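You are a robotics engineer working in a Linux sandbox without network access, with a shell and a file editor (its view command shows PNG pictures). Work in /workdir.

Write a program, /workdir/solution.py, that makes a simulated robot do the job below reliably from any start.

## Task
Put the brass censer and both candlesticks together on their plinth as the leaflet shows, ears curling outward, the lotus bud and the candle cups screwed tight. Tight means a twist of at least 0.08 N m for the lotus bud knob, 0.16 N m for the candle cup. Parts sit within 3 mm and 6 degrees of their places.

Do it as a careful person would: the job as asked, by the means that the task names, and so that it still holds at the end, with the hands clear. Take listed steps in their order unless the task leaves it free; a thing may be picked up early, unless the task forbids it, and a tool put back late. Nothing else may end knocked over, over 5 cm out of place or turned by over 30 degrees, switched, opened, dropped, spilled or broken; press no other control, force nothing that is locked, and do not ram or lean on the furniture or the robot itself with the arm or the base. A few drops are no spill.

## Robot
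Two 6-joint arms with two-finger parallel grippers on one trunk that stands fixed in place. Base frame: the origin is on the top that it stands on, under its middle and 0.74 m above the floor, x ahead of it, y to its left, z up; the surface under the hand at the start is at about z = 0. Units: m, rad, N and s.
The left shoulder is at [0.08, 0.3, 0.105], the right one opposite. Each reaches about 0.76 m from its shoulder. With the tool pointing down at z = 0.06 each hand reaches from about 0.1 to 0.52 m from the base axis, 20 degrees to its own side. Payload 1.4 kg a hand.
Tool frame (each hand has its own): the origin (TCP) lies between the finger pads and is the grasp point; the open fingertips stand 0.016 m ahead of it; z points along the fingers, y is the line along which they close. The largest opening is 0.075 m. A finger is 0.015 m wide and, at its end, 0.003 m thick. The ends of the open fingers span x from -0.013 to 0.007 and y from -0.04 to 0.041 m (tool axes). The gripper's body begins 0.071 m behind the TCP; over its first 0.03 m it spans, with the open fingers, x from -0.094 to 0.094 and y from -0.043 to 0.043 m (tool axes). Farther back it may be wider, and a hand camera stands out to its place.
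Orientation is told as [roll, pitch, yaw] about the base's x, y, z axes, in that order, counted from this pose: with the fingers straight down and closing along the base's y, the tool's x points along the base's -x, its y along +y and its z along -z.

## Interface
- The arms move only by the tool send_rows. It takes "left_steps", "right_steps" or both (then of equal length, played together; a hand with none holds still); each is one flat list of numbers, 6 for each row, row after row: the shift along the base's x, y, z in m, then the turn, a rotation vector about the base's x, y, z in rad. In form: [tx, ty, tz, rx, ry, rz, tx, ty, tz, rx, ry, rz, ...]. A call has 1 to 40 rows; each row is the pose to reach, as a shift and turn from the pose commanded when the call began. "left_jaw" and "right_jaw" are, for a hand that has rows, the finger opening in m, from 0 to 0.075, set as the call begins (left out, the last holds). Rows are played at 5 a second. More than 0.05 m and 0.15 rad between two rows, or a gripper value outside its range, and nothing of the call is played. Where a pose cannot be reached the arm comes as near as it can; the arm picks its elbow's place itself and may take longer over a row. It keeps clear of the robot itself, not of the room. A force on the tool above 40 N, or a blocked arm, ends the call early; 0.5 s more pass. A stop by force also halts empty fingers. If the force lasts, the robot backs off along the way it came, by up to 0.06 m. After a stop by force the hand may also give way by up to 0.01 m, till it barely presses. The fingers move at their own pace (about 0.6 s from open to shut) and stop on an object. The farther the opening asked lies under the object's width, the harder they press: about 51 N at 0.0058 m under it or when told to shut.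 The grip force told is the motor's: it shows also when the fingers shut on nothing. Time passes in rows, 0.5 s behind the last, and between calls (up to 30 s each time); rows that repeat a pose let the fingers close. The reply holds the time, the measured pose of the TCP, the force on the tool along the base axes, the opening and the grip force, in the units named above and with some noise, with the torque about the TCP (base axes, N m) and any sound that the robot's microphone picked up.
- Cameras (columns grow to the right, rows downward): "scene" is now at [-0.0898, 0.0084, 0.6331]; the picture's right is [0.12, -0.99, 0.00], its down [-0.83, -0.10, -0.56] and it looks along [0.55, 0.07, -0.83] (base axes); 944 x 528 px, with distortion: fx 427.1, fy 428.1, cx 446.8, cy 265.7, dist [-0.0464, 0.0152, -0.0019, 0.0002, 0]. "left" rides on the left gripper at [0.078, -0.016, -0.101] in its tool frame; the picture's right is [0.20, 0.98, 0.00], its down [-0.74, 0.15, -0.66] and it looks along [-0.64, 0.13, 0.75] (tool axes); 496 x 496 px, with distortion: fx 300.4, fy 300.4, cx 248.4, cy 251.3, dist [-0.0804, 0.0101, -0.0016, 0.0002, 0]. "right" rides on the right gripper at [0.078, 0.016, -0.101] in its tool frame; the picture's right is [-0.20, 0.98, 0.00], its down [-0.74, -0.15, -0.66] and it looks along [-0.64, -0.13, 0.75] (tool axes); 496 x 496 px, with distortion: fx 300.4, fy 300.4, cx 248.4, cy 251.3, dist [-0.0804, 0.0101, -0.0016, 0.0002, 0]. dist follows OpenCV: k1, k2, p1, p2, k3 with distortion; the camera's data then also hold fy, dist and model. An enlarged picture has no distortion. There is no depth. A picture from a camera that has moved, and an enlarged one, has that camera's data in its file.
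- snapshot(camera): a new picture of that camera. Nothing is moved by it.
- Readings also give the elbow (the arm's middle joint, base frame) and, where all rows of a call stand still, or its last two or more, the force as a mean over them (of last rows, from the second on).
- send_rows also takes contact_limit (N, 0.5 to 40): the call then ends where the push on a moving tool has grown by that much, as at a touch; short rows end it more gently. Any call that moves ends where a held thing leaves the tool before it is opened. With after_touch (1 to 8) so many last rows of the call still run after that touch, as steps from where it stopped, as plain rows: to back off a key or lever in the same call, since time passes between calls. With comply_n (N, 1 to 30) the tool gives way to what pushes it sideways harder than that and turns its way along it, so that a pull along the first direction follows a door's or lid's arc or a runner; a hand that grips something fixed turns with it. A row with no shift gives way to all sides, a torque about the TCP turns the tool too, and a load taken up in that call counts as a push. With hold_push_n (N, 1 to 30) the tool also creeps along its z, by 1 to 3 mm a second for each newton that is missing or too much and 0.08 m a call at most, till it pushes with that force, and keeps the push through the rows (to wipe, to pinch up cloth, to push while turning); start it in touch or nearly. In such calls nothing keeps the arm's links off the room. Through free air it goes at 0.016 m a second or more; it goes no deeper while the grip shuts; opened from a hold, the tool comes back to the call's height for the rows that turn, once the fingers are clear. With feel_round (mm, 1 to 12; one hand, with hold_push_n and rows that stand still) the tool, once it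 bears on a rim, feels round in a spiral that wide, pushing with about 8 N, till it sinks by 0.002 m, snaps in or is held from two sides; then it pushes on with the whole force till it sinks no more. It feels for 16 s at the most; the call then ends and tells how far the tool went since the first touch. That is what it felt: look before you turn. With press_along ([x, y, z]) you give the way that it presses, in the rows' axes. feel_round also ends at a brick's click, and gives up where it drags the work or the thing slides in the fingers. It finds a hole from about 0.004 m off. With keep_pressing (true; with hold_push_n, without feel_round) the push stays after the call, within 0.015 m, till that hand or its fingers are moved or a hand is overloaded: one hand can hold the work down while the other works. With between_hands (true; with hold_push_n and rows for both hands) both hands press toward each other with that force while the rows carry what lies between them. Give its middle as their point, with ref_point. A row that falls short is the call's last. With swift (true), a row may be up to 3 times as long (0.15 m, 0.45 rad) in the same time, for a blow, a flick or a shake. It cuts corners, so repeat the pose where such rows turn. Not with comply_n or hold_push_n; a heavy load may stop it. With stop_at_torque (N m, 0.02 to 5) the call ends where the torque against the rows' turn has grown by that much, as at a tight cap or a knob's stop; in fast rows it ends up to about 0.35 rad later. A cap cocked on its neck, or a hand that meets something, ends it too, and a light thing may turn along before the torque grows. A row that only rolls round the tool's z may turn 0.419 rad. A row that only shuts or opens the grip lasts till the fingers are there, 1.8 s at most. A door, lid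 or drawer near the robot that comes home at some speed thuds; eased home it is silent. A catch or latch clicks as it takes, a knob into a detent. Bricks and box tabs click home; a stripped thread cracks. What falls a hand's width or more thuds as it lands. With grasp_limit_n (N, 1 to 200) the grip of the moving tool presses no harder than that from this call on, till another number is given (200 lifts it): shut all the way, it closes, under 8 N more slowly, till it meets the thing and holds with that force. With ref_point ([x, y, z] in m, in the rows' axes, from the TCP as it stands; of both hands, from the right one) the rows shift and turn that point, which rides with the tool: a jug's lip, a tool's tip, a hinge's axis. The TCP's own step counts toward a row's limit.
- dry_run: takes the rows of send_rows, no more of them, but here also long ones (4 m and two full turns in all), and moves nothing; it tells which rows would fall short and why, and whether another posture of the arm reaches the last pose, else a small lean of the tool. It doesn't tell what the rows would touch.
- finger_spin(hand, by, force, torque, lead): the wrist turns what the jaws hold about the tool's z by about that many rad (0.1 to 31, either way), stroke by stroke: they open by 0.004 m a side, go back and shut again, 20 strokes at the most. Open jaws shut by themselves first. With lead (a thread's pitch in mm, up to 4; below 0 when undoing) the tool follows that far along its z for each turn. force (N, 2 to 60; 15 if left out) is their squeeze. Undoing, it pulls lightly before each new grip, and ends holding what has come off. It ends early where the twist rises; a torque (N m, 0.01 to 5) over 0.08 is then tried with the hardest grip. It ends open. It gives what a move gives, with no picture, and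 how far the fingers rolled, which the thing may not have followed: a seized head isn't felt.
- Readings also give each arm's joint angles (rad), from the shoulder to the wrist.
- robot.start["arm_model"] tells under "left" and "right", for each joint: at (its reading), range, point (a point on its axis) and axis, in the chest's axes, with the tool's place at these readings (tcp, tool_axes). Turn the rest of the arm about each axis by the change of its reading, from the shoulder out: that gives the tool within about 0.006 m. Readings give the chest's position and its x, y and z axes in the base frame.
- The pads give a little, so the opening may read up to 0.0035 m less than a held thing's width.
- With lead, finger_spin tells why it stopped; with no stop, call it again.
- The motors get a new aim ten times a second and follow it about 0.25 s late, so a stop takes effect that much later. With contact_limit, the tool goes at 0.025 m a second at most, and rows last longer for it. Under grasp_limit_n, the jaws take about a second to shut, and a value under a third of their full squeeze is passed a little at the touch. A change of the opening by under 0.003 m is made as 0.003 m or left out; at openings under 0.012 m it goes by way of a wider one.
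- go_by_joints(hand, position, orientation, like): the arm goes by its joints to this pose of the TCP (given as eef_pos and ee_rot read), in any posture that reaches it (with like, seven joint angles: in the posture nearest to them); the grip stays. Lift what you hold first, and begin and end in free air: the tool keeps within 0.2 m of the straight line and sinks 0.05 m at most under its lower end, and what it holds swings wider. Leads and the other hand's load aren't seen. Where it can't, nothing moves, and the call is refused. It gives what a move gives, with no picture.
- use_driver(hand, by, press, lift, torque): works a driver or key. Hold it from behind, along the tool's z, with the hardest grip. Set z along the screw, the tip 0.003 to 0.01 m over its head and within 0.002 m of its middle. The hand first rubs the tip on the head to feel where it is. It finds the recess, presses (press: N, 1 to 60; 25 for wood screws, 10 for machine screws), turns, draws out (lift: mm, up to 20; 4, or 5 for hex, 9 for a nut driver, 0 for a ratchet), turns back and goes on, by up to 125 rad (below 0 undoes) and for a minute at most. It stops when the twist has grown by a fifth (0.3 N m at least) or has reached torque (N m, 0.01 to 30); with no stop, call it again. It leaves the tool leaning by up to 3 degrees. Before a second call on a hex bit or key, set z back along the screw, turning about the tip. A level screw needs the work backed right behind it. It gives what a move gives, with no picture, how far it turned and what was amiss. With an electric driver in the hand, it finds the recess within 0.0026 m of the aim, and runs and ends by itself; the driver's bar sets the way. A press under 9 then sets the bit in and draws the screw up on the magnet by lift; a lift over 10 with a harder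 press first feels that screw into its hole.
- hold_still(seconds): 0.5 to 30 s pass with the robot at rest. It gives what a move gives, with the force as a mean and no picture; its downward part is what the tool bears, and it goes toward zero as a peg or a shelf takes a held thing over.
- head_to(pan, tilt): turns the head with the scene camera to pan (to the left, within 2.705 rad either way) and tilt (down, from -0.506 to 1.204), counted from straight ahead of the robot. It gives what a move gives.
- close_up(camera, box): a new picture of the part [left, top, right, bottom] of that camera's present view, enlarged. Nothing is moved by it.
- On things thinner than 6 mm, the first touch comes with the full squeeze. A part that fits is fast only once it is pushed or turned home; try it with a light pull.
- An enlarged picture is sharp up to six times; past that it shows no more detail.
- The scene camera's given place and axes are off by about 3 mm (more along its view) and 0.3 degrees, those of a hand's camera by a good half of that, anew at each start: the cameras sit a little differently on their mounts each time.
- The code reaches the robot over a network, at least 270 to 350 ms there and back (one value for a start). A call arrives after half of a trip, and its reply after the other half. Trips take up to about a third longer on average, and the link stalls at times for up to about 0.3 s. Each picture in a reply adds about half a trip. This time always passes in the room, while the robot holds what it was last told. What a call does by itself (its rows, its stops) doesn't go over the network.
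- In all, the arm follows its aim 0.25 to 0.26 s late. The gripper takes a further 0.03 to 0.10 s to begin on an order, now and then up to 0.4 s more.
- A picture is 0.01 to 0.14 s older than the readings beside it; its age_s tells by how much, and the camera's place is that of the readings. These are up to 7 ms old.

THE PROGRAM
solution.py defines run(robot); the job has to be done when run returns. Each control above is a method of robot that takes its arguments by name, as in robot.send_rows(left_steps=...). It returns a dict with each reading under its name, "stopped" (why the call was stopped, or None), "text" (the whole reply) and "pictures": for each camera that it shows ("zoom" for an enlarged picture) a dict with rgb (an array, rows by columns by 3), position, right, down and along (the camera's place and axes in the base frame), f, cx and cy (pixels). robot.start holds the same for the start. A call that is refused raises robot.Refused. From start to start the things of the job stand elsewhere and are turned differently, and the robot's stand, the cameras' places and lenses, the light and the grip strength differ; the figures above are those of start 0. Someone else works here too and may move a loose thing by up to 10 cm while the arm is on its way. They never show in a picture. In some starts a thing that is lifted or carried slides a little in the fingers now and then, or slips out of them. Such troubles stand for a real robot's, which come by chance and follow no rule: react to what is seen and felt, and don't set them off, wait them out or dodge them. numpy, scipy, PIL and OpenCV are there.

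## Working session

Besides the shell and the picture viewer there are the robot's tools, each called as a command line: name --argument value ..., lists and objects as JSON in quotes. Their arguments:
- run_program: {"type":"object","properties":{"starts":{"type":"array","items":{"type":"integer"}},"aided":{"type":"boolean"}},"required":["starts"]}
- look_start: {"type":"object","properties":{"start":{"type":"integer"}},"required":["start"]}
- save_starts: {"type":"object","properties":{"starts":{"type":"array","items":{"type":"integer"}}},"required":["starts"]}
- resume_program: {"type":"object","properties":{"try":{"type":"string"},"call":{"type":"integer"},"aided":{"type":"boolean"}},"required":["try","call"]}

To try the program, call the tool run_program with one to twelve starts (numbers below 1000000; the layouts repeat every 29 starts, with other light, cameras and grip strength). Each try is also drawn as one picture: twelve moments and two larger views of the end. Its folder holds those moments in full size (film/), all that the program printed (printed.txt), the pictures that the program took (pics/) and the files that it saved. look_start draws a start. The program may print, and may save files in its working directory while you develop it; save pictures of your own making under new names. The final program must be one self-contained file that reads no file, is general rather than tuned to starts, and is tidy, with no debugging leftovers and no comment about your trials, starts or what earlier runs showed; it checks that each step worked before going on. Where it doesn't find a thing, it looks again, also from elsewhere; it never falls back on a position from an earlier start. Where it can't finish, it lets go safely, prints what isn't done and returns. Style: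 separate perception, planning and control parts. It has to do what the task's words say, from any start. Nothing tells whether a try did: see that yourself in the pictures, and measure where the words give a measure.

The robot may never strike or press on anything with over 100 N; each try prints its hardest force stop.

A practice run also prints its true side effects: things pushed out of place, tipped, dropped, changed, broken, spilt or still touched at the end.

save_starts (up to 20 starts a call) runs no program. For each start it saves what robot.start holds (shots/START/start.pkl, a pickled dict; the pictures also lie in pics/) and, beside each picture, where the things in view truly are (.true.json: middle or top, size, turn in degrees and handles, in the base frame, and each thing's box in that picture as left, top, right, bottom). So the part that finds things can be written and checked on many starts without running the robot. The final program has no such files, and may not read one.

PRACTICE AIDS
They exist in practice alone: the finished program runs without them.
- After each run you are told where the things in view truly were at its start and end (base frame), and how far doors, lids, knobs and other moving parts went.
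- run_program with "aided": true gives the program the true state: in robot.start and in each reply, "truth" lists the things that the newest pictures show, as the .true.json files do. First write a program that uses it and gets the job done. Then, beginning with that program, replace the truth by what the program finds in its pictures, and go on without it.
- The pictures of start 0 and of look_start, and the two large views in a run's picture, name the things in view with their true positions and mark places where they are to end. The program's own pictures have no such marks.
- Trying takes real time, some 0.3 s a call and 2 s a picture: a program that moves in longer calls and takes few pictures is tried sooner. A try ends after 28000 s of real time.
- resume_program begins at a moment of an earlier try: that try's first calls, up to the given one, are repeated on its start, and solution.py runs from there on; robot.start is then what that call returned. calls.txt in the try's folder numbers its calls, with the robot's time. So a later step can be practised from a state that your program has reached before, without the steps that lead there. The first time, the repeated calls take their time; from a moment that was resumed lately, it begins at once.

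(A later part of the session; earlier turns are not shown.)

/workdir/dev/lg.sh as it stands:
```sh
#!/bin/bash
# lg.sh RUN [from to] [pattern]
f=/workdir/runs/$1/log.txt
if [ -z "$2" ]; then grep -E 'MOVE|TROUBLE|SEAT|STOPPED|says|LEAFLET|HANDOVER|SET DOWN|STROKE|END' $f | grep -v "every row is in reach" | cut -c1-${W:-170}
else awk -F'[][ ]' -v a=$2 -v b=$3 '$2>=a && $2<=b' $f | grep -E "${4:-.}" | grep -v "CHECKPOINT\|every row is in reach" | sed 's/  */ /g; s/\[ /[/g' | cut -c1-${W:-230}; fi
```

```bash
cd /workdir && cat src/50_plan.py src/60_drive.py
```

```text
# =============================================================================
# Planning: ways that keep clear
# =============================================================================

FAR = 0.04
JOINT_WEIGHTS = np.array([0.35, 0.3, 0.3, 0.18, 0.15, 0.07])
POST_BODY, MOUNTS_BODY = Body(POST, np.eye(4)), Body(MOUNTS, np.eye(4))


def gaps_between(movers, bodies):
    """Least distance from moving groups of points to bodies, for each of n cases; FAR at most.

    A mover is (n poses, cluster, allowance). A body's pose is one pose, or one for each case.
    """
    middles = np.array([apply(poses, cluster[0]) for poses, cluster, _ in movers])
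    radii = np.array([cluster[1] for _, cluster, _ in movers])[:, None]
    gaps = np.full(middles.shape[1], FAR)
    for body in bodies:
        back = inverse(body.pose)
        local = np.einsum("...ij,...j->...i", back[..., :3, :3], middles) + back[..., :3, 3]
        near = norm(local - np.clip(local, body.shape.low, body.shape.high)) - radii < gaps
        for index in np.flatnonzero(near.any(1)):
            poses, (_, _, points), allowance = movers[index]
            cases = np.flatnonzero(near[index] & (gaps > 0))
            relative = (back if back.ndim == 2 else back[cases]) @ poses[cases]
            gaps[cases] = np.minimum(gaps[cases], body.shape.distance(apply(relative, points)).min(1) + allowance)
    return gaps


def hand_movers(side, tools, width):
    """The fingertips, and the rest of the hand, as movers."""
    fingers = [(tools @ shift(y=sign * width / 2), FINGERS[sign].clusters) for sign in (-1, 1)]
    return ([(poses, clusters[0], 2.5 * MM) for poses, clusters in fingers],
            [(poses, cluster, MM) for poses, clusters in fingers for cluster in clusters[1:]]
            + [(tools, cluster, -MM) for cluster in PALMS[side].clusters])


def clearance(arm, q, width, obstacles, grip=None, brushed=(), floor=0.0):
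    """Least gap between the arm (with what it grips) and everything else, for each row of q.

    The fingertips may come near brushed bodies. The hand has to stay above floor. Gaps to the
    shoulders and upper arms count for less, as the robot keeps a margin there.
    """
    frames = arm.frames(q, arm.true_links)
    tips, hand = hand_movers(arm.side, frames[6], width)
    load = [(frames[6] @ grip.pose, grip.part.shape.clusters[0], 0.0)] if grip else []
    limbs = [(frames[joint], cluster, -4 * MM) for joint in (1, 2, 3) for cluster in LIMBS[joint].clusters]
    stout = [body for body in obstacles if body.shape in LIMBS[:2]]
    to_stout = np.minimum(gaps_between(tips + hand + load, stout + [Body(LIMBS[j], frames[j]) for j in (0, 1)]),
                          gaps_between(tips + hand, [MOUNTS_BODY]))
    gaps = np.min([gaps_between(tips + hand + load + limbs, [POST_BODY] + [b for b in obstacles if b not in stout]),
                   to_stout * abs(to_stout) / FAR, gaps_between(limbs, stout)], 0)
    if brushed:
        gaps = np.minimum(gaps, gaps_between(hand, brushed))
    for movers, level in ((tips + hand + load, floor), (limbs, 0.0)):
        for poses, (middle, radius, points), allowance in movers:
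            low = np.flatnonzero(apply(poses, middle)[:, 2] - radius - level < gaps)
            heights = poses[low, 2, :3] @ points.T + poses[low, 2, 3:] - level
            gaps[low] = np.minimum(gaps[low], heights.min(1, initial=1) + allowance)
    return gaps


class Router:
    """Finds a way for one arm through joint space that keeps clear of obstacles.

    If both ends have the hand above floor, it stays there all the way.
    """

    ROUNDS = ((22 * MM, 0, 0), (22 * MM, 50, 0.5), (16 * MM, 60, 1), (13 * MM, 60, 1), (10 * MM, 80, 1.5), (7 * MM, 120, 2))

    def __init__(self, arm, start, goal, width, obstacles, grip=None, floor=0.0):
        self.arm, self.grip, self.ends = arm, grip, np.array([start, goal])
        floor *= clearance(arm, self.ends, width, [], grip, floor=floor).min() > 0.01
        self.gaps = lambda q: clearance(arm, q, width, obstacles, grip, floor=floor)
        self.end_gaps, self.end_points = self.gaps(self.ends), arm.forward(self.ends)[:, :3, 3]

    def clear(self, q, wanted):
        """Which postures keep the wanted gap; less will do near the two ends."""
        away = norm(self.arm.forward(q)[:, None, :3, 3] - self.end_points)
        return self.gaps(q) >= np.minimum(wanted, (0.8 * self.end_gaps - MM + 0.15 * away).min(1))

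    def clear_lines(self, starts, ends, wanted):
        """Which straight ways are clear; each is tried ever more finely."""
        good, pieces = np.ones(len(starts), bool), 2
        lengths = (abs(ends - starts) * JOINT_WEIGHTS).sum(1)
        while len(live := np.flatnonzero(good & (lengths > 0.007 * pieces))):
            shares = np.arange(1, pieces, 2)[:, None, None] / pieces
            q = starts[live] + shares * (ends - starts)[live]
            good[live] = self.clear(q.reshape(-1, 6), wanted).reshape(q.shape[:2]).all(0)
            pieces *= 2
        return good

    def lengths(self, nodes):
        """Cost of the way between any two postures; tipping a heavy load counts too."""
        lengths = norm((nodes[:, None] - nodes) * JOINT_WEIGHTS) + 0.03
        if self.grip:
            downs = (self.arm.forward(nodes) @ self.grip.pose)[:, 2, :3]
            tipping = np.minimum(norm(downs - downs[0]), norm(downs - downs[1])) * self.grip.part.shape.mass
            lengths += tipping[:, None] + tipping
        return lengths

    def route(self, rng):
        """The corners of the way after its start; None if none is found."""
        nodes, good = self.ends, np.zeros((2, 2), bool)
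        for wanted, count, wildness in self.ROUNDS:
            fresh = np.r_[waypoints_between(self.arm, self.ends, count, wildness, rng),
                          waypoints_near(self.arm, self.ends, count // 3, rng)]
            nodes = np.r_[nodes, fresh[self.clear(fresh, wanted)]] if len(fresh) else nodes
            lengths, good = self.lengths(nodes), np.pad(good, (0, len(nodes) - len(good)))
            tried = good | np.eye(len(nodes), dtype=bool)
            for attempt in range(5):
                far, before = dijkstra(sparse.csr_matrix(lengths * good), indices=[0, 1], return_predecessors=True)
                guess = np.where(np.isfinite(far), far, lengths[:2] + 1)
                through = guess[0][:, None] + lengths + guess[1]
                through[tried | (np.isinf(far[0])[:, None] & np.isinf(far[1]))] = np.inf
                order = np.argsort(through, axis=None)[:70]
                first, second = np.unravel_index(order[through.flat[order] < far[0, 1]], through.shape)
                if attempt == 4 or not len(first):
                    break
                tried[first, second] = tried[second, first] = True
                good[first, second] = good[second, first] = self.clear_lines(nodes[first], nodes[second], wanted)
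            if np.isfinite(far[0, 1]):
                route = [before[1, 0]]
                while route[-1] != 1:
                    route.append(before[1, route[-1]])
                return nodes[route]
        return None


def waypoints_near(arm, postures, count, rng):
    """Random postures a little above or behind given ones."""
    tools = arm.forward(postures[rng.integers(0, len(postures), count)])
    tools[:, :3, 3] += (rng.normal(size=(count, 3)) * 0.015 + np.outer(rng.uniform(0, 0.07, count), UP)
                        - tools[:, :3, 2] * rng.uniform(-0.01, 0.05, (count, 1)))
    q = arm.backward(tools)
    return q[arm.margin(q) > 0.02]


def waypoints_between(arm, ends, count, wildness, rng):
    """Random postures, most of them above the ends of a way or above the way itself."""
    share = np.clip(rng.uniform(-0.7, 1.7, (count * 3, 1)), 0, 1)
    tools = arm.forward(ends[0] + share * (ends[1] - ends[0]))
    lift = rng.uniform(0.1, 1, count * 3)
    tools[:, 2, 3] += lift * np.maximum(0.2 + 0.12 * wildness - tools[:, 2, 3], 0.1 * wildness)
    outward = tools[:, :2, 3] - arm.base[:2]
    inward = np.maximum(norm(outward) - 0.22, 0) * np.maximum(rng.uniform(-1, 1, count * 3), 0) * min(2 * wildness, 1)
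    tools[:, :2, 3] += rng.normal(size=(count * 3, 2)) * 0.03 * wildness - unit(outward) * inward[:, None]
    q = arm.backward(tools)
    q[:, 3] = np.minimum(q[:, 3], JOINT_RANGE[3, 1] - 0.12)
    q[:, 3] -= rng.uniform(0, 0.4 * wildness, count * 3) * rng.integers(0, 2, count * 3)
    return q[arm.margin(q) > 0.08][:count]


# =============================================================================
# Control: talking to the robot
# =============================================================================

def line_between(start, end, speed):
    """Poses along a straight way, about speed (m) apart; the last step is a short one."""
    step = difference(end, start)
    count = int(max(norm(step[:3]) / speed, norm(step[3:]) / min(6 * speed, 0.1))) + 1
    shares = np.r_[(np.arange(count) + 0.6) / count, 1.0]
    return np.array([nudge(start, share * step) for share in shares])


def step_sizes(poses):
    """Length and angle of each step in a row of poses."""
    spins = Rotation.from_matrix(poses[1:, :3, :3] @ np.swapaxes(poses[:-1, :3, :3], 1, 2))
    return norm(np.diff(poses[:, :3, 3], axis=0)), spins.magnitude()


class Driver:
    """Keeps the robot's readings and commands, moves its hands, and takes its pictures.

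    A hand's payload is what its motors' aims are set to bear, in kg; a negative one presses down.
    Its trim is added to the aims, and its correction to the calibrated pose; both are learnt on the spot.
    """

    BACKLASH = 0.0026
    FRICTION = np.array([3, 4, 4, 4, 3, 3]) * 1e-3
    FRESH_DOUBT, DRIFT = spread(1.1, 1.1, 1.1, 0.2, 0.2, 0.2), spread(0.4, 0.4, 0.4, 0.06, 0.06, 0.06)

    def __init__(self, robot):
        self.robot = robot
        self.rig = Rig(robot.start)
        self.arms = self.rig.arms
        self.readings = robot.start
        self.q = {side: self.read_angles(side) for side in SIDES}
        self.command = dict(self.q)
        self.lag = dict.fromkeys(SIDES, 0.0)
        self.payload = dict.fromkeys(SIDES, 0.0)
        self.load_point = {side: np.zeros(3) for side in SIDES}
        self.trim, self.trim_doubt, self.correction, self.doubt = {}, {}, {}, {}
        for side in SIDES:
            self.start_afresh(side)
        self.lenses = dict(robot.start["pictures"])

    def start_afresh(self, side):
        self.trim[side], self.trim_doubt[side] = np.zeros(6), 1.0
        self.correction[side], self.doubt[side] = np.eye(4), self.FRESH_DOUBT

    def adopt(self, views):
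        """Corrects the hands' poses by their cameras' fitted ones."""
        for view in views:
            if view.camera != "scene":
                self.correction[view.camera] = view.pose @ inverse(self.rig.camera_pose(view, self.payload[view.camera]))
                self.doubt[view.camera] = view.doubt

    def read_angles(self, side):
        spin = Rotation.from_euler("xyz", self.readings[side + "_ee_rot"]).as_matrix()
        q = self.arms[side].backward(make_pose(spin, self.readings[side + "_eef_pos"]) @ FINGERS_DOWN)
        return np.delete(self.readings[side + "_joint angles"], 2) if np.isnan(q).any() else q

    def frames(self, side):
        """Where the arm's joints and its tool truly are."""
        return self.correction[side] @ self.arms[side].true_frames(self.q[side], self.lag[side], self.payload[side])

    def pose(self, side):
        return self.frames(side)[6]

    def width(self, side):
        return self.readings[side + "_width"]

    def call(self, name, passed=None, **arguments):
        try:
            reply = getattr(self.robot, name)(**arguments)
        except self.robot.Refused as refusal:
            raise Trouble(f"the robot refused {name}: {refusal}") from refusal
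        if "left_eef_pos" in reply:
            self.readings = reply
            for side in SIDES:
                self.note_angles(side, self.read_angles(side), (passed or {}).get(side, []))
        return reply

    def note_angles(self, side, q, passed=()):
        """Keeps new motor angles, and follows the first joint through its backlash."""
        turns = [angle for angle in passed if abs(angle - q[0]) > 0.02]
        for step in np.diff([self.q[side][0], *turns, q[0]]):
            self.lag[side] = float(np.clip(self.lag[side] - step / self.BACKLASH, -1, 1))
        self.q[side] = q

    def play(self, side, path, jaw=None, **options):
        """Plays rows of motor aims. Returns why they were stopped, if they were."""
        arm, corners = self.arms[side], np.r_[[self.command[side]], path]
        lengths, angles = step_sizes(arm.forward(corners))
        counts = np.maximum(lengths / 0.044, angles / 0.138).astype(int) + 1
        path = np.concatenate([np.linspace(a, b, n + 1)[1:] for a, b, n in zip(corners, corners[1:], counts)])
        if jaw is not None:
            options[side + "_jaw"] = float(jaw)
        for rows in np.array_split(path, range(40, len(path), 40)):
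            origin = arm.forward(self.command[side])
            options[side + "_steps"] = np.ravel([difference(pose, origin) for pose in arm.forward(rows)]).tolist()
            reply = self.call("send_rows", {side: rows[:, 0]}, **options)
            self.command[side] = rows[-1]
            stopped = reply["stopped"] or ("out of reach" if "out of reach" in reply["text"] else None)
            if stopped:
                self.relax(side)
                return stopped
        return None

    def relax(self, side):
        """Sets the robot's command, and the one kept here, to where the arm is."""
        self.payload[side], self.trim[side] = max(self.payload[side], 0.0), np.zeros(6)
        limits = JOINT_RANGE + [0.01, -0.01]
        self.command[side] = np.clip(self.q[side] + self.bearing(side, self.q[side]), *limits.T)
        pose = self.arms[side].forward(self.command[side])
        angles = Rotation.from_matrix((pose @ FINGERS_DOWN)[:3, :3]).as_euler("xyz")
        with contextlib.suppress(Trouble):
            self.call("go_by_joints", hand=side, position=pose[:3, 3].tolist(), orientation=angles.tolist(),
                      like=np.insert(self.command[side], 2, 0).tolist())

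    def bearing(self, side, q, payload=None):
        """The lead of the motors' aims that bears a payload."""
        payload = self.payload[side] if payload is None else payload
        return self.arms[side].lead(q, self.load_point[side], np.multiply.outer(payload, GRAVITY * UP))

    def swing(self, side, waypoints, speed=0.035, jaw=None):
        """Takes the arm along a polyline of joint angles, easing in and out."""
        corners = np.r_[[self.q[side]], np.reshape(waypoints, (-1, 6))]
        dense = np.concatenate([np.linspace(a, b, 12, endpoint=False) for a, b in zip(corners, corners[1:])]
                               + [corners[-1:]])
        lengths, angles = step_sizes(self.arms[side].forward(dense))
        cost = np.r_[0, np.cumsum(np.maximum(lengths / speed, angles / 0.125) + 1e-9)]
        ramp = 0.35 * np.arange(1.0, np.ceil(cost[-1]) + 3)
        pace = np.minimum(1, np.minimum(ramp, ramp[::-1]))
        q = np.array([np.interp(np.cumsum(pace) / pace.sum() * cost[-1], cost, column) for column in dense.T]).T
        self.start_afresh(side)
        return self.play(side, q + self.bearing(side, q), jaw)

    def trace(self, side, poses, payloads=None, learn=False, **options):
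        """Takes the tool through true poses, making up for load, friction and backlash.

        With learn, the miss at the end goes into a running mean that trims later moves.
        """
        arm = self.arms[side]
        payloads = np.broadcast_to(self.payload[side] if payloads is None else payloads, len(poses))
        last, *q = arm.solve(inverse(self.correction[side]) @ np.r_[[self.pose(side)], poses], 0.0,
                             np.r_[self.payload[side], payloads])
        if (arm.margin(np.array(q)) < -0.03).any():
            raise Trouble(f"the {side} arm cannot follow its way")
        senses = [np.zeros(6)]
        for angles in q:
            moved = np.clip(np.nan_to_num(angles - last) / 0.002, -1, 1)
            senses.append(np.clip(senses[-1] + 2 * moved * (abs(moved) > 0.4), -1, 1))
            last = np.where(abs(moved) <= 0.4, last, angles)
        senses, q = np.array(senses[1:]), np.array(q)
        q[:, 0] += arm.errors[48] * (senses[:, 0] - self.lag[side] * (1 - abs(senses[:, 0])))
        self.trim_doubt[side] += 0.06 + 5 * abs(payloads[-1] - self.payload[side])
        self.payload[side] = float(payloads[-1])
        self.doubt[side] = self.doubt[side] + self.DRIFT * min(1, 0.3 + 30 * norm(poses[-1, :3, 3] - self.pose(side)[:3, 3]))
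        stopped = self.play(side, q + self.bearing(side, q, payloads) + self.trim[side] + senses * self.FRICTION,
                            **options)
        if learn and not stopped:
            self.trim_doubt[side] /= 1 + self.trim_doubt[side]
            self.trim[side] = self.trim[side] + self.trim_doubt[side] * (q[-1] - self.q[side])
        return stopped

    def glide(self, side, pose, speed=0.012, learn=True, payload=None, late=False, **options):
        """Takes the tool straight to a true pose, by speed (m) a row at most.

        A new payload is taken up in the first rows, or with late in the last ones.
        """
        poses, old = line_between(self.pose(side), pose, speed), self.payload[side]
        ramp = (len(poses) - 2, len(poses)) if late else (0, min(3, len(poses)))
        payloads = np.interp(np.arange(len(poses)) + 1, ramp, (old, old if payload is None else payload))
        return self.trace(side, poses, payloads, learn, **options)

    def can_reach(self, side, poses):
        """Whether the robot itself finds that it can take the tool through true poses."""
        arm = self.arms[side]
        q = arm.solve(np.array(poses))
        if (arm.margin(q) < 0).any():
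            return False
        rows = [difference(pose, arm.forward(self.command[side])) for pose in arm.forward(q + self.bearing(side, q))]
        return "fall short" not in self.call("dry_run", **{side + "_steps": np.ravel(rows).tolist()})["text"]

    def set_jaw(self, side, width):
        return self.play(side, np.tile(self.command[side], (4, 1)), width)

    def turn_head(self, pan, tilt):
        self.call("head_to", pan=float(pan), tilt=float(tilt))
        return self.snapshot("scene")

    def snapshot(self, camera):
        self.lenses[camera] = self.call("snapshot", camera=camera)["pictures"][camera]
        return self.view_of(self.lenses[camera], camera)

    def view_of(self, picture, camera):
        view = self.rig.view(picture, camera, self.lag.get(camera, 0.0), self.payload.get(camera, 0.0))
        if camera != "scene":
            self.note_angles(camera, view.q)
            view.pose, view.doubt = self.correction[camera] @ view.pose, self.doubt[camera]
        return view

    def wide_view(self, camera):
        """The camera's lens at its present pose, to work out what it would show."""
        view = self.rig.view(self.lenses[camera], camera)
        if camera != "scene":
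            view.pose = self.pose(camera) @ self.rig.mounts[camera]
        return view

    def close_up(self, camera, points, border=0.012):
        """An enlarged picture of points with a border (m) around them; None if they are out of view."""
        wide = self.wide_view(camera)
        pixels = wide.pixels(points)
        pixels = pixels[wide.inside(pixels, -40)]
        if not len(pixels):
            return None
        pad = border * wide.scale_at(np.mean(points, 0))
        low, high = pixels.min(0) - pad, pixels.max(0) + pad
        half = np.minimum(np.maximum((high - low) / 2, wide.size.min() / 12), wide.size / 2)
        middle = np.clip((low + high) / 2, half, wide.size - half)
        box = np.round(np.r_[middle - half, middle + half]).astype(int).tolist()
        return self.view_of(self.call("close_up", camera=camera, box=box)["pictures"]["zoom"], camera)


class Mover:
    """Takes the arms through free air."""

    def __init__(self, driver, scene, rng):
        self.driver, self.scene, self.rng = driver, scene, rng

    def grip(self, side):
        return self.scene.grip if self.scene.grip and self.scene.grip.side == side else None

    def bodies(self, side):
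        """An arm as it stands, with the part in its hand."""
        frames, grip = self.driver.frames(side), self.grip(side)
        if grip:
            grip.part.pose = frames[6] @ grip.pose
        return robot_bodies(side, frames, self.driver.width(side)) + ([grip.part] if grip else [])

    def obstacles(self, side):
        return self.scene.things() + self.bodies(OTHER[side])

    def gaps(self, side, q):
        return clearance(self.driver.arms[side], q, self.driver.width(side), self.obstacles(side), self.grip(side))

    def backed_off(self, side, tool):
        """A pose back along the fingers from a tool pose, as far as the joints and the things around allow."""
        arm, shares = self.driver.arms[side], np.array([1, 0.75, 0.5, 0.25, 0])
        ways = tool @ np.array([shift(z=-share * BACK_OFF) for share in shares])
        q = arm.solve(ways)
        roomy = (arm.margin(q) > JOINT_MARGIN) & (self.gaps(side, np.nan_to_num(q)) > 0)
        return ways[np.argmax(4 * (arm.margin(q) > 0) + 2 * (shares >= 0.5) + roomy)]

    def route(self, side, goal, jaw=0.0):
        """Postures, close together, along a clear way to a goal."""
        start = self.driver.q[side]
        if np.isnan(goal).any():
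            raise Trouble(f"the {side} arm does not reach there")
        corners = Router(self.driver.arms[side], start, goal, max(jaw, self.driver.width(side)), self.obstacles(side),
                         self.grip(side), self.scene.floor()).route(self.rng)
        if corners is None:
            self.back_out(side)
            raise Trouble(f"the {side} arm has no clear way")
        return np.concatenate([np.linspace(a, b, 11)[1:] for a, b in zip([start, *corners], corners)])

    def follow(self, side, route, jaw=None):
        grip = self.grip(side)
        self.check(side, self.driver.swing(side, route, 0.028 if grip else 0.038, jaw))

    def check(self, side, stopped=None):
        """Raises Trouble if the gripped part has left its hand, or an arm's move was stopped."""
        grip, let_slip = self.scene.grip, self.grip(side) and "left the tool" in str(stopped)
        if let_slip or (grip and self.driver.width(grip.side) < 0.35 * grip.hold.width):
            self.scene.forget(grip.part)
            self.driver.payload[grip.side] = 0.0
            raise Trouble(f"the {grip.part.shape.name} slipped out of the fingers")
        if stopped:
            raise Trouble(f"the {side} arm was stopped: {stopped}")

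    def back_out(self, side):
        """Frees an arm that stands too close to something, by a short way up and back."""
        q = self.driver.q[side][None]
        postures = waypoints_near(self.driver.arms[side], q, 60, self.rng)
        if self.gaps(side, q)[0] < LEAST_GAP / 2 and len(postures):
            gaps = sum(share * self.gaps(side, q + share * (postures - q)) for share in (0.25, 0.5, 1))
            self.follow(side, postures[gaps.argmax()])

    def travel(self, side, goal, jaw=None):
        if abs(self.driver.q[side] - goal).max() > 0.03:
            self.follow(side, self.route(side, goal, jaw or 0.0), jaw)

    def rise(self, side):
        """Takes a hand up above all parts by a short way."""
        arm, q = self.driver.arms[side], self.driver.q[side]
        if self.driver.pose(side)[2, 3] > 0.21:
            return
        postures = waypoints_between(arm, np.array([q, q]), 200, 0.7, self.rng)
        postures = postures[(arm.forward(postures)[:, 2, 3] > 0.22) & (self.gaps(side, postures) > 0.02)]
        if len(postures):
            self.travel(side, postures[norm((postures - q) * JOINT_WEIGHTS).argmin()])

    def park(self, side):
        if self.scene.missing():
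            self.rise(side)
        self.travel(side, parked(self.driver.arms[side]))
```

```bash
cd /workdir && cat dev/ofl.py; W=220 dev/lg.sh 026_start15 300 362 | grep -v "settle" | tail -40; echo; W=220 dev/lg.sh 026_start14 170 263 | grep -v "settle\|scan" | tail -40
```

```text
import sys,glob,pickle,time,json,os,functools
sys.path.insert(0,"/workdir/dev")
for f in sorted(glob.glob('/workdir/src/[0-8]*.py')): exec(compile(open(f).read(),f,'exec'))
from off import load
np.set_printoptions(precision=4,suppress=True,linewidth=220)
_REC=None
def log(*a): print('  LOG',*a)
def keep(*a,**k): pass
def log_fit(*a,**k): pass
def checkpoint_(*a): pass
class Recorder: pass
_src=open('/workdir/dev/rec.py').read(); exec(_src[_src.index('import io'):_src.index('_view_of=')])
def loadall(f):
    o=[]
    with open(f,'rb') as h:
        while True:
            try: o.append(pickle.load(h))
            except (EOFError,pickle.UnpicklingError): return o
def rundir(r):
    return r if '/' in r else sorted(glob.glob(f'/workdir/runs/{r}'))[-1]
@functools.cache
def recs(run): return loadall(rundir(run)+'/rec.pkl')
@functools.cache
def picfiles(run):
    run=rundir(run); rec=recs(run); fs=sorted(glob.glob(run+'/pics/*.png'),key=lambda f:int(os.path.basename(f).split('_')[0]))
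    fs=[f for f in fs if not os.path.basename(f).startswith('000_')]; M={};k=0
    for r in rec:
        if r['npic'] and k<len(fs): M[r['n']]=fs[k]
        k+=r['npic']
    return M
@functools.cache
def gains(run):
    return {c:white_balance(View(load(rundir(run)+f'/pics/000_{c}.png'),c)) for c in('scene','left','right')}
def view_at(run,n,camera,pose):
    v=View(load(picfiles(run)[n]),camera,pose); v.rgb=cv2.transform(v.rgb,np.diag(gains(run)[camera])); v.n=n; return v
@functools.cache
def records(run): return loadall(rundir(run)+'/views.pkl')
def kept(run,n):
    k=[k for k in records(run) if k['tag']!='fit' and k['n']==n][0]; v=view_at(run,n,k['camera'],k['pose']); v.info=k; return v
def shapes(): return {s.name:s for s in list(PARTS)+[PLINTH,EAR_POST,POST]}
def fits(run,what=None): return [k for k in records(run) if k['tag']=='fit' and (what is None or k['what'] in what)]
def shape_of(n): return shapes()[n] if isinstance(n,str) else Shape('stack',[Piece(*p) for p in n])
def setup(run,k):
    S=shapes(); V=[view_at(run,*v) for v in k['views']]; B=[Body(shape_of(n),p,c) for n,p,c in k['prior']]
    for b,h in zip(B,k.get('hands',[])): b.hand=h
    O=[Body(S[n],p) for n,p in k['others'] if n in S]
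    for s in SIDES: O+=robot_bodies(s,k['frames'][s],k['widths'][s])
    return B,V,O
def replay(run,k):
    B,V,O=setup(run,k)
    for v,d in zip(V,k.get('doubts',[])): v.doubt=d
    V=fit_bodies(B,V,O,k['reach']); return B,V,O,fit_bodies.found
def upright(v,im=None):
    im=v.rgb if im is None else im
    return im if v.camera=='scene' else im[::-1,::-1]
def label(im,t):
    im=np.ascontiguousarray(im); cv2.putText(im,str(t),(4,16),0,0.5,(0,255,0),2); return im
def overlay(v,bodies,found=None,vi=0,crop=False,size=400,gam=0.75):
    P=np.concatenate([v.pixels(b.box) for b in bodies]); lo=np.clip(P.min(0)-8,0,v.size); hi=np.clip(P.max(0)+8,0,v.size)
    if not crop: lo,hi=np.zeros(2),v.size
    s=size/max((hi-lo).max(),10); im=cv2.warpAffine(v.rgb,np.array([[s,0,-lo[0]*s],[0,s,-lo[1]*s]]),(size,int((hi-lo)[1]*s)),flags=cv2.INTER_CUBIC); im=(255*(im/255.)**gam).astype(np.uint8)
    for bi,b in enumerate(bodies):
        if found is not None:
            if (vi,bi) not in found: continue
            o,t,_=found[vi,bi]
        else: o=Outline(v,b); t=np.ones(len(o))
        for u,k in zip(v.pixels(apply(b.pose,o.points)),t): cv2.circle(im,tuple(int(a) for a in (u-lo)*s*16),14,(0,255,0) if k>0.5 else (255,0,0),-1,cv2.LINE_AA,4)
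    return np.ascontiguousarray(upright(v,im))
def wire(v,bodies,im=None,col=(0,255,0)):
    im=np.ascontiguousarray((255*(v.rgb/255.)**0.7).astype(np.uint8)) if im is None else im
    for b in bodies:
        for o,P in hulls_of(v,b):
            if len(P)>2: cv2.polylines(im,[np.round(P*16).astype(np.int32)],True,col,1,cv2.LINE_AA,4)
    return im
def sheet(ims,W=450,cols=3,out='/tmp/m.png'):
    ims=[cv2.resize(im,None,fx=W/im.shape[1],fy=W/im.shape[1],interpolation=cv2.INTER_AREA) for im in ims]; rows=[]
    for i in range(0,len(ims),cols):
        r=ims[i:i+cols]; H=max(x.shape[0] for x in r); row=np.hstack([np.pad(x,((0,H-x.shape[0]),(0,0),(0,0))) for x in r]); rows.append(np.pad(row,((0,0),(0,W*cols-row.shape[1]+3),(0,0))))
    cv2.imwrite(out,np.vstack(rows)[...,::-1])
def raw(run,n):
    f=picfiles(run)[n]; im=cv2.imread(f)[...,::-1]; r=[r for r in recs(run) if r['n']==n][0]
    if r['args'].get('camera') in SIDES: im=im[::-1,::-1]
    return im
def show_fit(run,k,size=400,crop=False):
    B,V,O,found=replay(run,k); return [label(overlay(v,B,found,i,crop,size),f"{k['what']} {v.n} "+' '.join(f'{b.support:.2f}' for b in B)) for i,v in enumerate(V)]
[349 571s] grip s bud [-1.1 0.7 -1.1 3.3 1.4 0.3] 0.42 49:0.25,110:0.16,165:0.63 ERR[1.8 -4. -0.1] | stack [-0.1 -0. 0. -0. 0. 0. ] 0.54 65:0.84,122:0.21,93:0.77 cam[0.1 0.2 -0. ] cam[-0.1 -0. -0.2]
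[349 571s] grip s bud [-1.5 1.1 1.5 3.1 1.3 0.2] 0.45 76:0.55,108:0.13,139:0.64 ERR[-0.2 -0.8 -0.2] | stack [-0.2 -0. 0. 0. -0. 0. ] 0.59 64:0.86,104:0.24,96:0.78 cam[0.1 0.1 -0.1] cam[-0.2 -0. -0.3]
[349 571s] grip s bud [0.6 -1.7 -2.6 2.9 1.7 0. ] 0.60 88:0.65,94:0.26,139:0.80 ERR[0.7 -1.5 0.6] | stack [-0. 0. 0.1 -0. 0. 0. ] 0.60 61:0.89,103:0.25,93:0.79 cam[0.1 0.2 -0.1] cam[0.2 -0.3 0. ]
[349 571s] grip s bud [-1.1 1.3 2.2 1.6 0.5 -0. ] 0.65 88:0.74,92:0.32,139:0.80 ERR[0.7 -1.4 0.7] | stack [-0.1 0. 0.1 -0. 0. 0. ] 0.61 59:0.89,98:0.25,93:0.80 cam[0.1 0.2 -0.1] cam[0. -0.1 -0.1]
[349 571s] grip s bud [0.3 -2.7 3.1 -6.4 -3. -0.6] 0.45 40:0.20,106:0.14,154:0.73 ERR[4. -7.6 1.8] | stack [-0.1 -0. 0.1 -0. 0. 0. ] 0.54 63:0.83,122:0.19,94:0.79 cam[0.1 0.2 -0.1] cam[0.1 -0.3 0.1]
[349 571s] grip s bud [0.6 -1.6 0.1 -4.1 -2.7 0. ] 0.45 83:0.27,94:0.14,153:0.73 ERR[-0.5 0.5 -0.4] | stack [-0.3 -0.1 0. 0. -0. 0. ] 0.58 48:0.89,96:0.26,91:0.75 cam[0.2 0.1 0. ] cam[-0.4 0.1 -0.4]
[349 571s] grip s bud [-0.6 0.4 -2.5 2. 1. 0. ] 0.47 54:0.41,106:0.22,170:0.64 ERR[1.7 -3.1 1.2] | stack [-0.1 0. 0.1 -0. 0. 0. ] 0.55 70:0.84,121:0.20,94:0.79 cam[0.1 0.1 -0.1] cam[-0. 0. -0.2]
[349 571s] doubt [(90, 1.89, 0.02), (96, 1.93, 0.01)] False 0.4
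[349 571s] miss [-0. -0.2 1.1 0.5 0.3 0. ] 0.0236
[350 578s] home [-0.3 0. 1.4 0.5 -0.1 0.1] [1.8, 1.4, 3.1]
[353 578s] grip s bud [-0.1 -0.2 -0.6 -0.3 -0.5 -0. ] 0.62 86:0.74,89:0.24,138:0.80 ERR[-0.1 -1.6 0.3] | stack [0.3 -0.5 0.1 -0. -0. 0. ] 0.59 54:0.89,93:0.23,97:0.77 cam[0. 0.1 -0. ] cam[0.1 -0. -0.2]
[353 578s] grip s bud [0.1 -0.2 -0.8 -0.7 -0.9 0. ] 0.56 86:0.51,88:0.23,140:0.80 ERR[-0.1 -1.6 0.3] | stack [0.3 -0.4 0.1 -0. -0. -0. ] 0.59 54:0.89,92:0.24,97:0.77 cam[0. 0.1 -0. ] cam[0.1 -0. -0.3]
[353 578s] grip s bud [0.1 -0.1 4.2 -1.7 -1.3 -0. ] 0.63 88:0.81,90:0.18,134:0.80 ERR[-0.2 -1.2 0.3] | stack [0.3 -0.1 0.1 -0. -0. 0. ] 0.59 53:0.89,90:0.23,95:0.77 cam[-0. 0. 0.] cam[0.2 0.1 -0.2]
[353 578s] grip s bud [-0.6 0.7 -2.4 1.9 1.7 -0.2] 0.50 74:0.47,97:0.17,142:0.75 ERR[0.7 -2.7 0.4] | stack [0.3 -0. 0.1 -0. -0. 0. ] 0.59 63:0.88,102:0.24,98:0.78 cam[-0. -0. -0.] cam[0.2 0.1 -0.3]
[353 578s] grip s bud [-1.7 2.2 1.1 5. 2.5 0.2] 0.47 71:0.58,103:0.13,146:0.64 ERR[-0.7 -1.3 -0. ] | stack [0.2 -0. 0.1 0. -0. 0. ] 0.59 60:0.89,97:0.25,92:0.76 cam[0. -0. -0.] cam[0.1 0. -0.4]
[353 578s] grip s bud [-0.9 0.5 -2.1 5.2 3.3 -0.2] 0.43 58:0.31,114:0.19,168:0.63 ERR[0.1 -2.7 0.9] | stack [0.3 -0.2 0.1 -0. -0. 0. ] 0.55 62:0.87,115:0.20,95:0.76 cam[0. 0.1 0. ] cam[0.1 -0.1 -0.3]
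[353 578s] grip s bud [0.2 -1.5 1.4 -1.2 -0.8 -0.4] 0.53 20:0.61,93:0.14,152:0.76 ERR[3.9 -9.2 1. ] | stack [0.2 -0. 0.1 0. -0. 0. ] 0.56 62:0.85,109:0.23,91:0.76 cam[-0. 0. 0.] cam[0.3 -0.2 -0.3]
[353 578s] grip s bud [-1.4 2.4 -0.3 -3.1 -2.5 -0.1] 0.55 80:0.46,86:0.23,141:0.80 ERR[0.2 -2.1 0.4] | stack [0.3 -0.2 0.1 -0. -0. 0. ] 0.58 53:0.89,97:0.23,91:0.77 cam[0. 0. -0.] cam[0.1 0.2 -0.3]
[353 578s] grip s bud [-1.2 1. -0.5 0.8 0.2 -0.1] 0.39 55:0.23,108:0.14,168:0.60 ERR[1. -4.3 0.2] | stack [0.2 -0.1 0.1 0. -0. 0. ] 0.53 63:0.84,120:0.18,95:0.76 cam[0. 0. -0.] cam[0.1 0.1 -0.3]
[353 578s] grip s bud [2.6 -3.3 -1.7 -5.1 -4. -0.3] 0.53 79:0.59,88:0.17,156:0.70 ERR[-0.2 -0.8 0.6] | stack [0.3 -0. 0.1 -0. -0. 0. ] 0.58 46:0.89,91:0.25,94:0.74 cam[-0. 0. -0.] cam[0.4 -0.1 -0.1]
[353 578s] grip s bud [-1.6 1.6 0.2 1.4 0.7 -0.3] 0.43 37:0.10,94:0.08,173:0.69 ERR[3.4 -8.1 1.4] | stack [0.3 -0.3 0.1 -0. -0. -0. ] 0.53 64:0.84,118:0.17,93:0.76 cam[0. 0. -0.] cam[0.1 0. -0.3]
[353 578s] grip s bud [0.4 -0.3 1.4 5.7 2.9 -0.4] 0.46 62:0.27,83:0.22,175:0.64 ERR[1.4 -3.9 2.9] | stack [0.3 -0. 0.1 0. -0. 0. ] 0.54 46:0.89,110:0.22,106:0.71 cam[-0.1 0. -0.1] cam[0.4 -0.1 -0.2]
[353 578s] doubt [(84, 1.88, 0.01), (90, 1.88, 0.01)] False 0.7
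[353 578s] depth [0.6 6.8 1.1] 1.1
[354 585s] shut 0.0236 54.2
[355 589s] turn 3.0 None 210 105 0 [-0.1 -0.2 7.1] 0.5 None [0.4, -2.2, 2.4] [-0.04, 0.0, 0.05] 0.0236
[361 594s] inspect s bud [-0.1 -0.4 -0.3 0.1 0. -0.1] 0.61 85:0.13,171:0.85 ERR[-0.4 -0.7 0.7] | stack [0.3 -0.3 0. 0. 0. 0. ] 0.55 93:0.24,106:0.82 cam[-0. 0. 0.] cam[-0.1 -0. -0.2]
[361 594s] inspect s bud [-0.1 -0.5 -0.3 0.2 -0. -0.2] 0.62 83:0.13,172:0.85 ERR[-0.3 -0.7 0.7] | stack [0.3 -0.4 0. 0. -0. 0. ] 0.55 95:0.24,111:0.82 cam[0. 0. 0.] cam[-0.1 -0.1 -0.2]
[361 594s] SEAT lotus bud [0.4 6.2 0.1] 0.1
[361 594s] STROKE left 3.0 23 [255. 315. 180.] 4.0
[362 604s] TROUBLE the left arm has no clear way
[362 604s] STROKE left 3.0 23 [285. 315. 180.] 4.3
[362 604s] TROUBLE the left arm has no clear way
[362 604s] TROUBLE the left arm has no clear way
[362 604s] TROUBLE the left arm has no clear way
[362 604s] TROUBLE the left arm has no clear way
[362 604s] TROUBLE the left arm has no clear way
[362 604s] TROUBLE the left arm has no clear way
[362 604s] TROUBLE the left arm has no clear way
[362 604s] END ['lotus bud not tight', 'censer ear not in place', 'censer ear not in place', 'fluted stem not in place', 'fluted stem not in place', 'drip pan not in place', 'drip pan not in place', 'plain neck not in pl

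[176 288s] grip foot [-0.8 2.2 -0.8 1.4 0.3 0. ] 0.81 19:0.89,58:0.81,63:0.78 ERR[-0.8 3.1 -1.3] | stack [0.1 -0.2 0. -0. -0. 0. ] 0.83 36:0.88,71:0.89,76:0.75 cam[-0.2 0.1 -0.3] cam[0. -0.1 -0. ]
[176 288s] depth [3.1 -1.8 1.3] 1.3
[182 295s] inspect foot [0.7 -2.4 -0.2 -0. 0. 0.1] 0.75 25:0.72,97:0.80,92:0.71 ERR[0.8 1.4 0.3] | stack [-0.3 0.4 -0. 0. -0. 0. ] 0.83 38:0.87,88:0.88,75:0.74 cam[0.7 0.2 0.3] cam[-0.1 -0.2 -0.1]
[182 295s] inspect foot [0.5 -2.6 -1.6 0.6 -0. -0. ] 0.75 24:0.79,97:0.73,88:0.77 ERR[0.6 0.5 -1.1] | stack [0. 0.2 0. -0. -0. -0. ] 0.83 38:0.88,89:0.87,75:0.75 cam[0.2 0.1 -0. ] cam[0. -0.2 0. ]
[182 295s] SEAT candlestick foot [1. -0.2 0. ] 0.0
[182 295s] MOVE candlestick foot [0.508 0.391 0. ] left 0 38 1.5 (True, array([0.015, 0.128, 0.02 ]))
[189 317s] locate foot [-0.5 -0.1 0.1 0.1 -0. -0.2] 0.84 161:0.84,104:0.85 ERR[0.2 1.7 0.1] cam[1.2 -0.5 0.2]
[192 322s] at grasp [-0.4 0.2 -1.2 0. -0. -0. ]
[193 324s] shut 0.0054 58.0
[194 326s] lifted [0.4 0.4 -0.8 -0.1 0.3 0.2] 0.0054
[196 326s] grip foot [0.2 0.2 -0. 0.1 -0. -0.1] 0.79 142:0.83,57:0.69 ERR[0.1 1.8 -0.6] cam[0.4 -0.1 0.1]
[196 326s] TROUBLE the left arm has no clear way
[196 326s] TROUBLE the left arm has no clear way
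[200 326s] plinth linth [-1.4 -0.3 -0. -0. 0. -1. ] 0.83 148:0.82,116:0.79,128:0.86 ERR[-1.4 0.7 3.5]
[206 340s] TROUBLE the left arm has no clear way
[211 345s] plinth linth [2.9 -0.5 -0. -0. 0. -1. ] 0.88 119:0.88,102:0.89,114:0.89 ERR[-1.1 0.5 3.5]
[217 355s] TROUBLE the left arm has no clear way
[222 360s] plinth linth [3. -0.5 -0. -0. 0. -1. ] 0.88 120:0.88,101:0.89,113:0.89 ERR[-1. 0.5 3.5]
[228 370s] TROUBLE the left arm has no clear way
[233 375s] plinth linth [-1. -0.4 -0. -0. 0. -1. ] 0.88 119:0.88,100:0.89,113:0.88 ERR[-1. 0.6 3.5]
[239 385s] TROUBLE the left arm has no clear way
[244 390s] plinth linth [2.9 -0.5 -0. -0. 0. -1. ] 0.88 119:0.88,99:0.89,114:0.89 ERR[-1.1 0.5 3.5]
[250 400s] TROUBLE the left arm has no clear way
[250 400s] SET DOWN [0.19 -0.02 0. ]
[256 412s] grip foot [0.9 0.7 0.4 0.7 -0.2 -0.1] 0.69 135:0.71,57:0.66 ERR[-0.9 0.2 0.1] cam[0.5 -0.4 0.2]
[256 412s] grip foot [0.7 0.7 0.8 0.6 -0.2 -0.1] 0.71 135:0.72,56:0.68 ERR[-1. 0.3 0.5] cam[0.3 -0.3 0. ]
[256 412s] grip foot [2. 0.8 3.1 0.6 -0.8 -0.1] 0.69 135:0.71,55:0.66 ERR[-0.5 0.5 -2.2] cam[0.8 0.1 0.6]
[256 412s] grip foot [1.9 1.4 2.1 -0.7 3. 0. ] 0.58 140:0.60,75:0.55 ERR[-7.9 -4.4 0.2] cam[0.6 -0.8 0. ]
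[256 412s] grip foot [1.8 1.3 1. 1.2 -1.2 -0. ] 0.55 123:0.49,72:0.65 ERR[7.9 5.7 -2. ] cam[-0. -0.3 -0.1]
[256 412s] grip foot [-0.4 -0.2 -2.5 0.2 -0.1 0. ] 0.80 135:0.83,55:0.71 ERR[-0.5 0.9 -0.5] cam[0.3 0.1 0. ]
[256 412s] grip foot [1.2 0.3 6.1 0.2 -0.3 -0. ] 0.81 134:0.85,54:0.72 ERR[0.2 1. -2.6] cam[1.1 0.2 0.9]
[256 412s] grip foot [-4.2 -3.4 7.8 -0.7 1.9 -0.3] 0.65 122:0.64,66:0.66 ERR[9.7 5.6 -3.7] cam[1.9 -0. 1.3]
[256 412s] grip foot [2.2 1.8 -2.5 2.7 -2.6 -0.3] 0.58 117:0.51,79:0.68 ERR[11.8 7.4 2.4] cam[0.1 -0.4 -0.1]
[256 412s] grip foot [-2.5 -1. 4.2 1.9 -1.8 -0.1] 0.68 133:0.70,62:0.64 ERR[2.1 2. 1. ] cam[-0.1 -0.7 0. ]
[256 412s] grip foot [-1.7 -1.6 5.5 -0.4 0.7 0.2] 0.59 114:0.56,79:0.63 ERR[11.2 7.5 -5.9] cam[0.3 -0.7 0.3]
[256 412s] grip foot [-1.2 -0.4 0.4 1.8 -1. -0.5] 0.59 115:0.50,85:0.71 ERR[14.6 8.8 1.1] cam[0.5 -0.4 -0.2]
[256 412s] doubt [(57, 1.4, 0.03), (77, 1.42, 0.04)] True 2.8
[257 417s] home [1.1 0.4 -2.4 0.2 -0.5 -0.3] [0.2, 1.0, 2.0]
[262 422s] locate foot [-0.3 0.9 0.2 -0. -0. -0.1] 0.82 150:0.82,100:0.81 ERR[-0.3 1.3 -2.3] cam[0.8 -0.8 -0.2]
[263 429s] END ['candlestick foot not in place', 'censer bowl not in place', 'censer lid not in place', 'lotus bud not in place', 'censer ear not in place', 'censer ear not in place', 'fluted stem not in place', 'fluted 
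```

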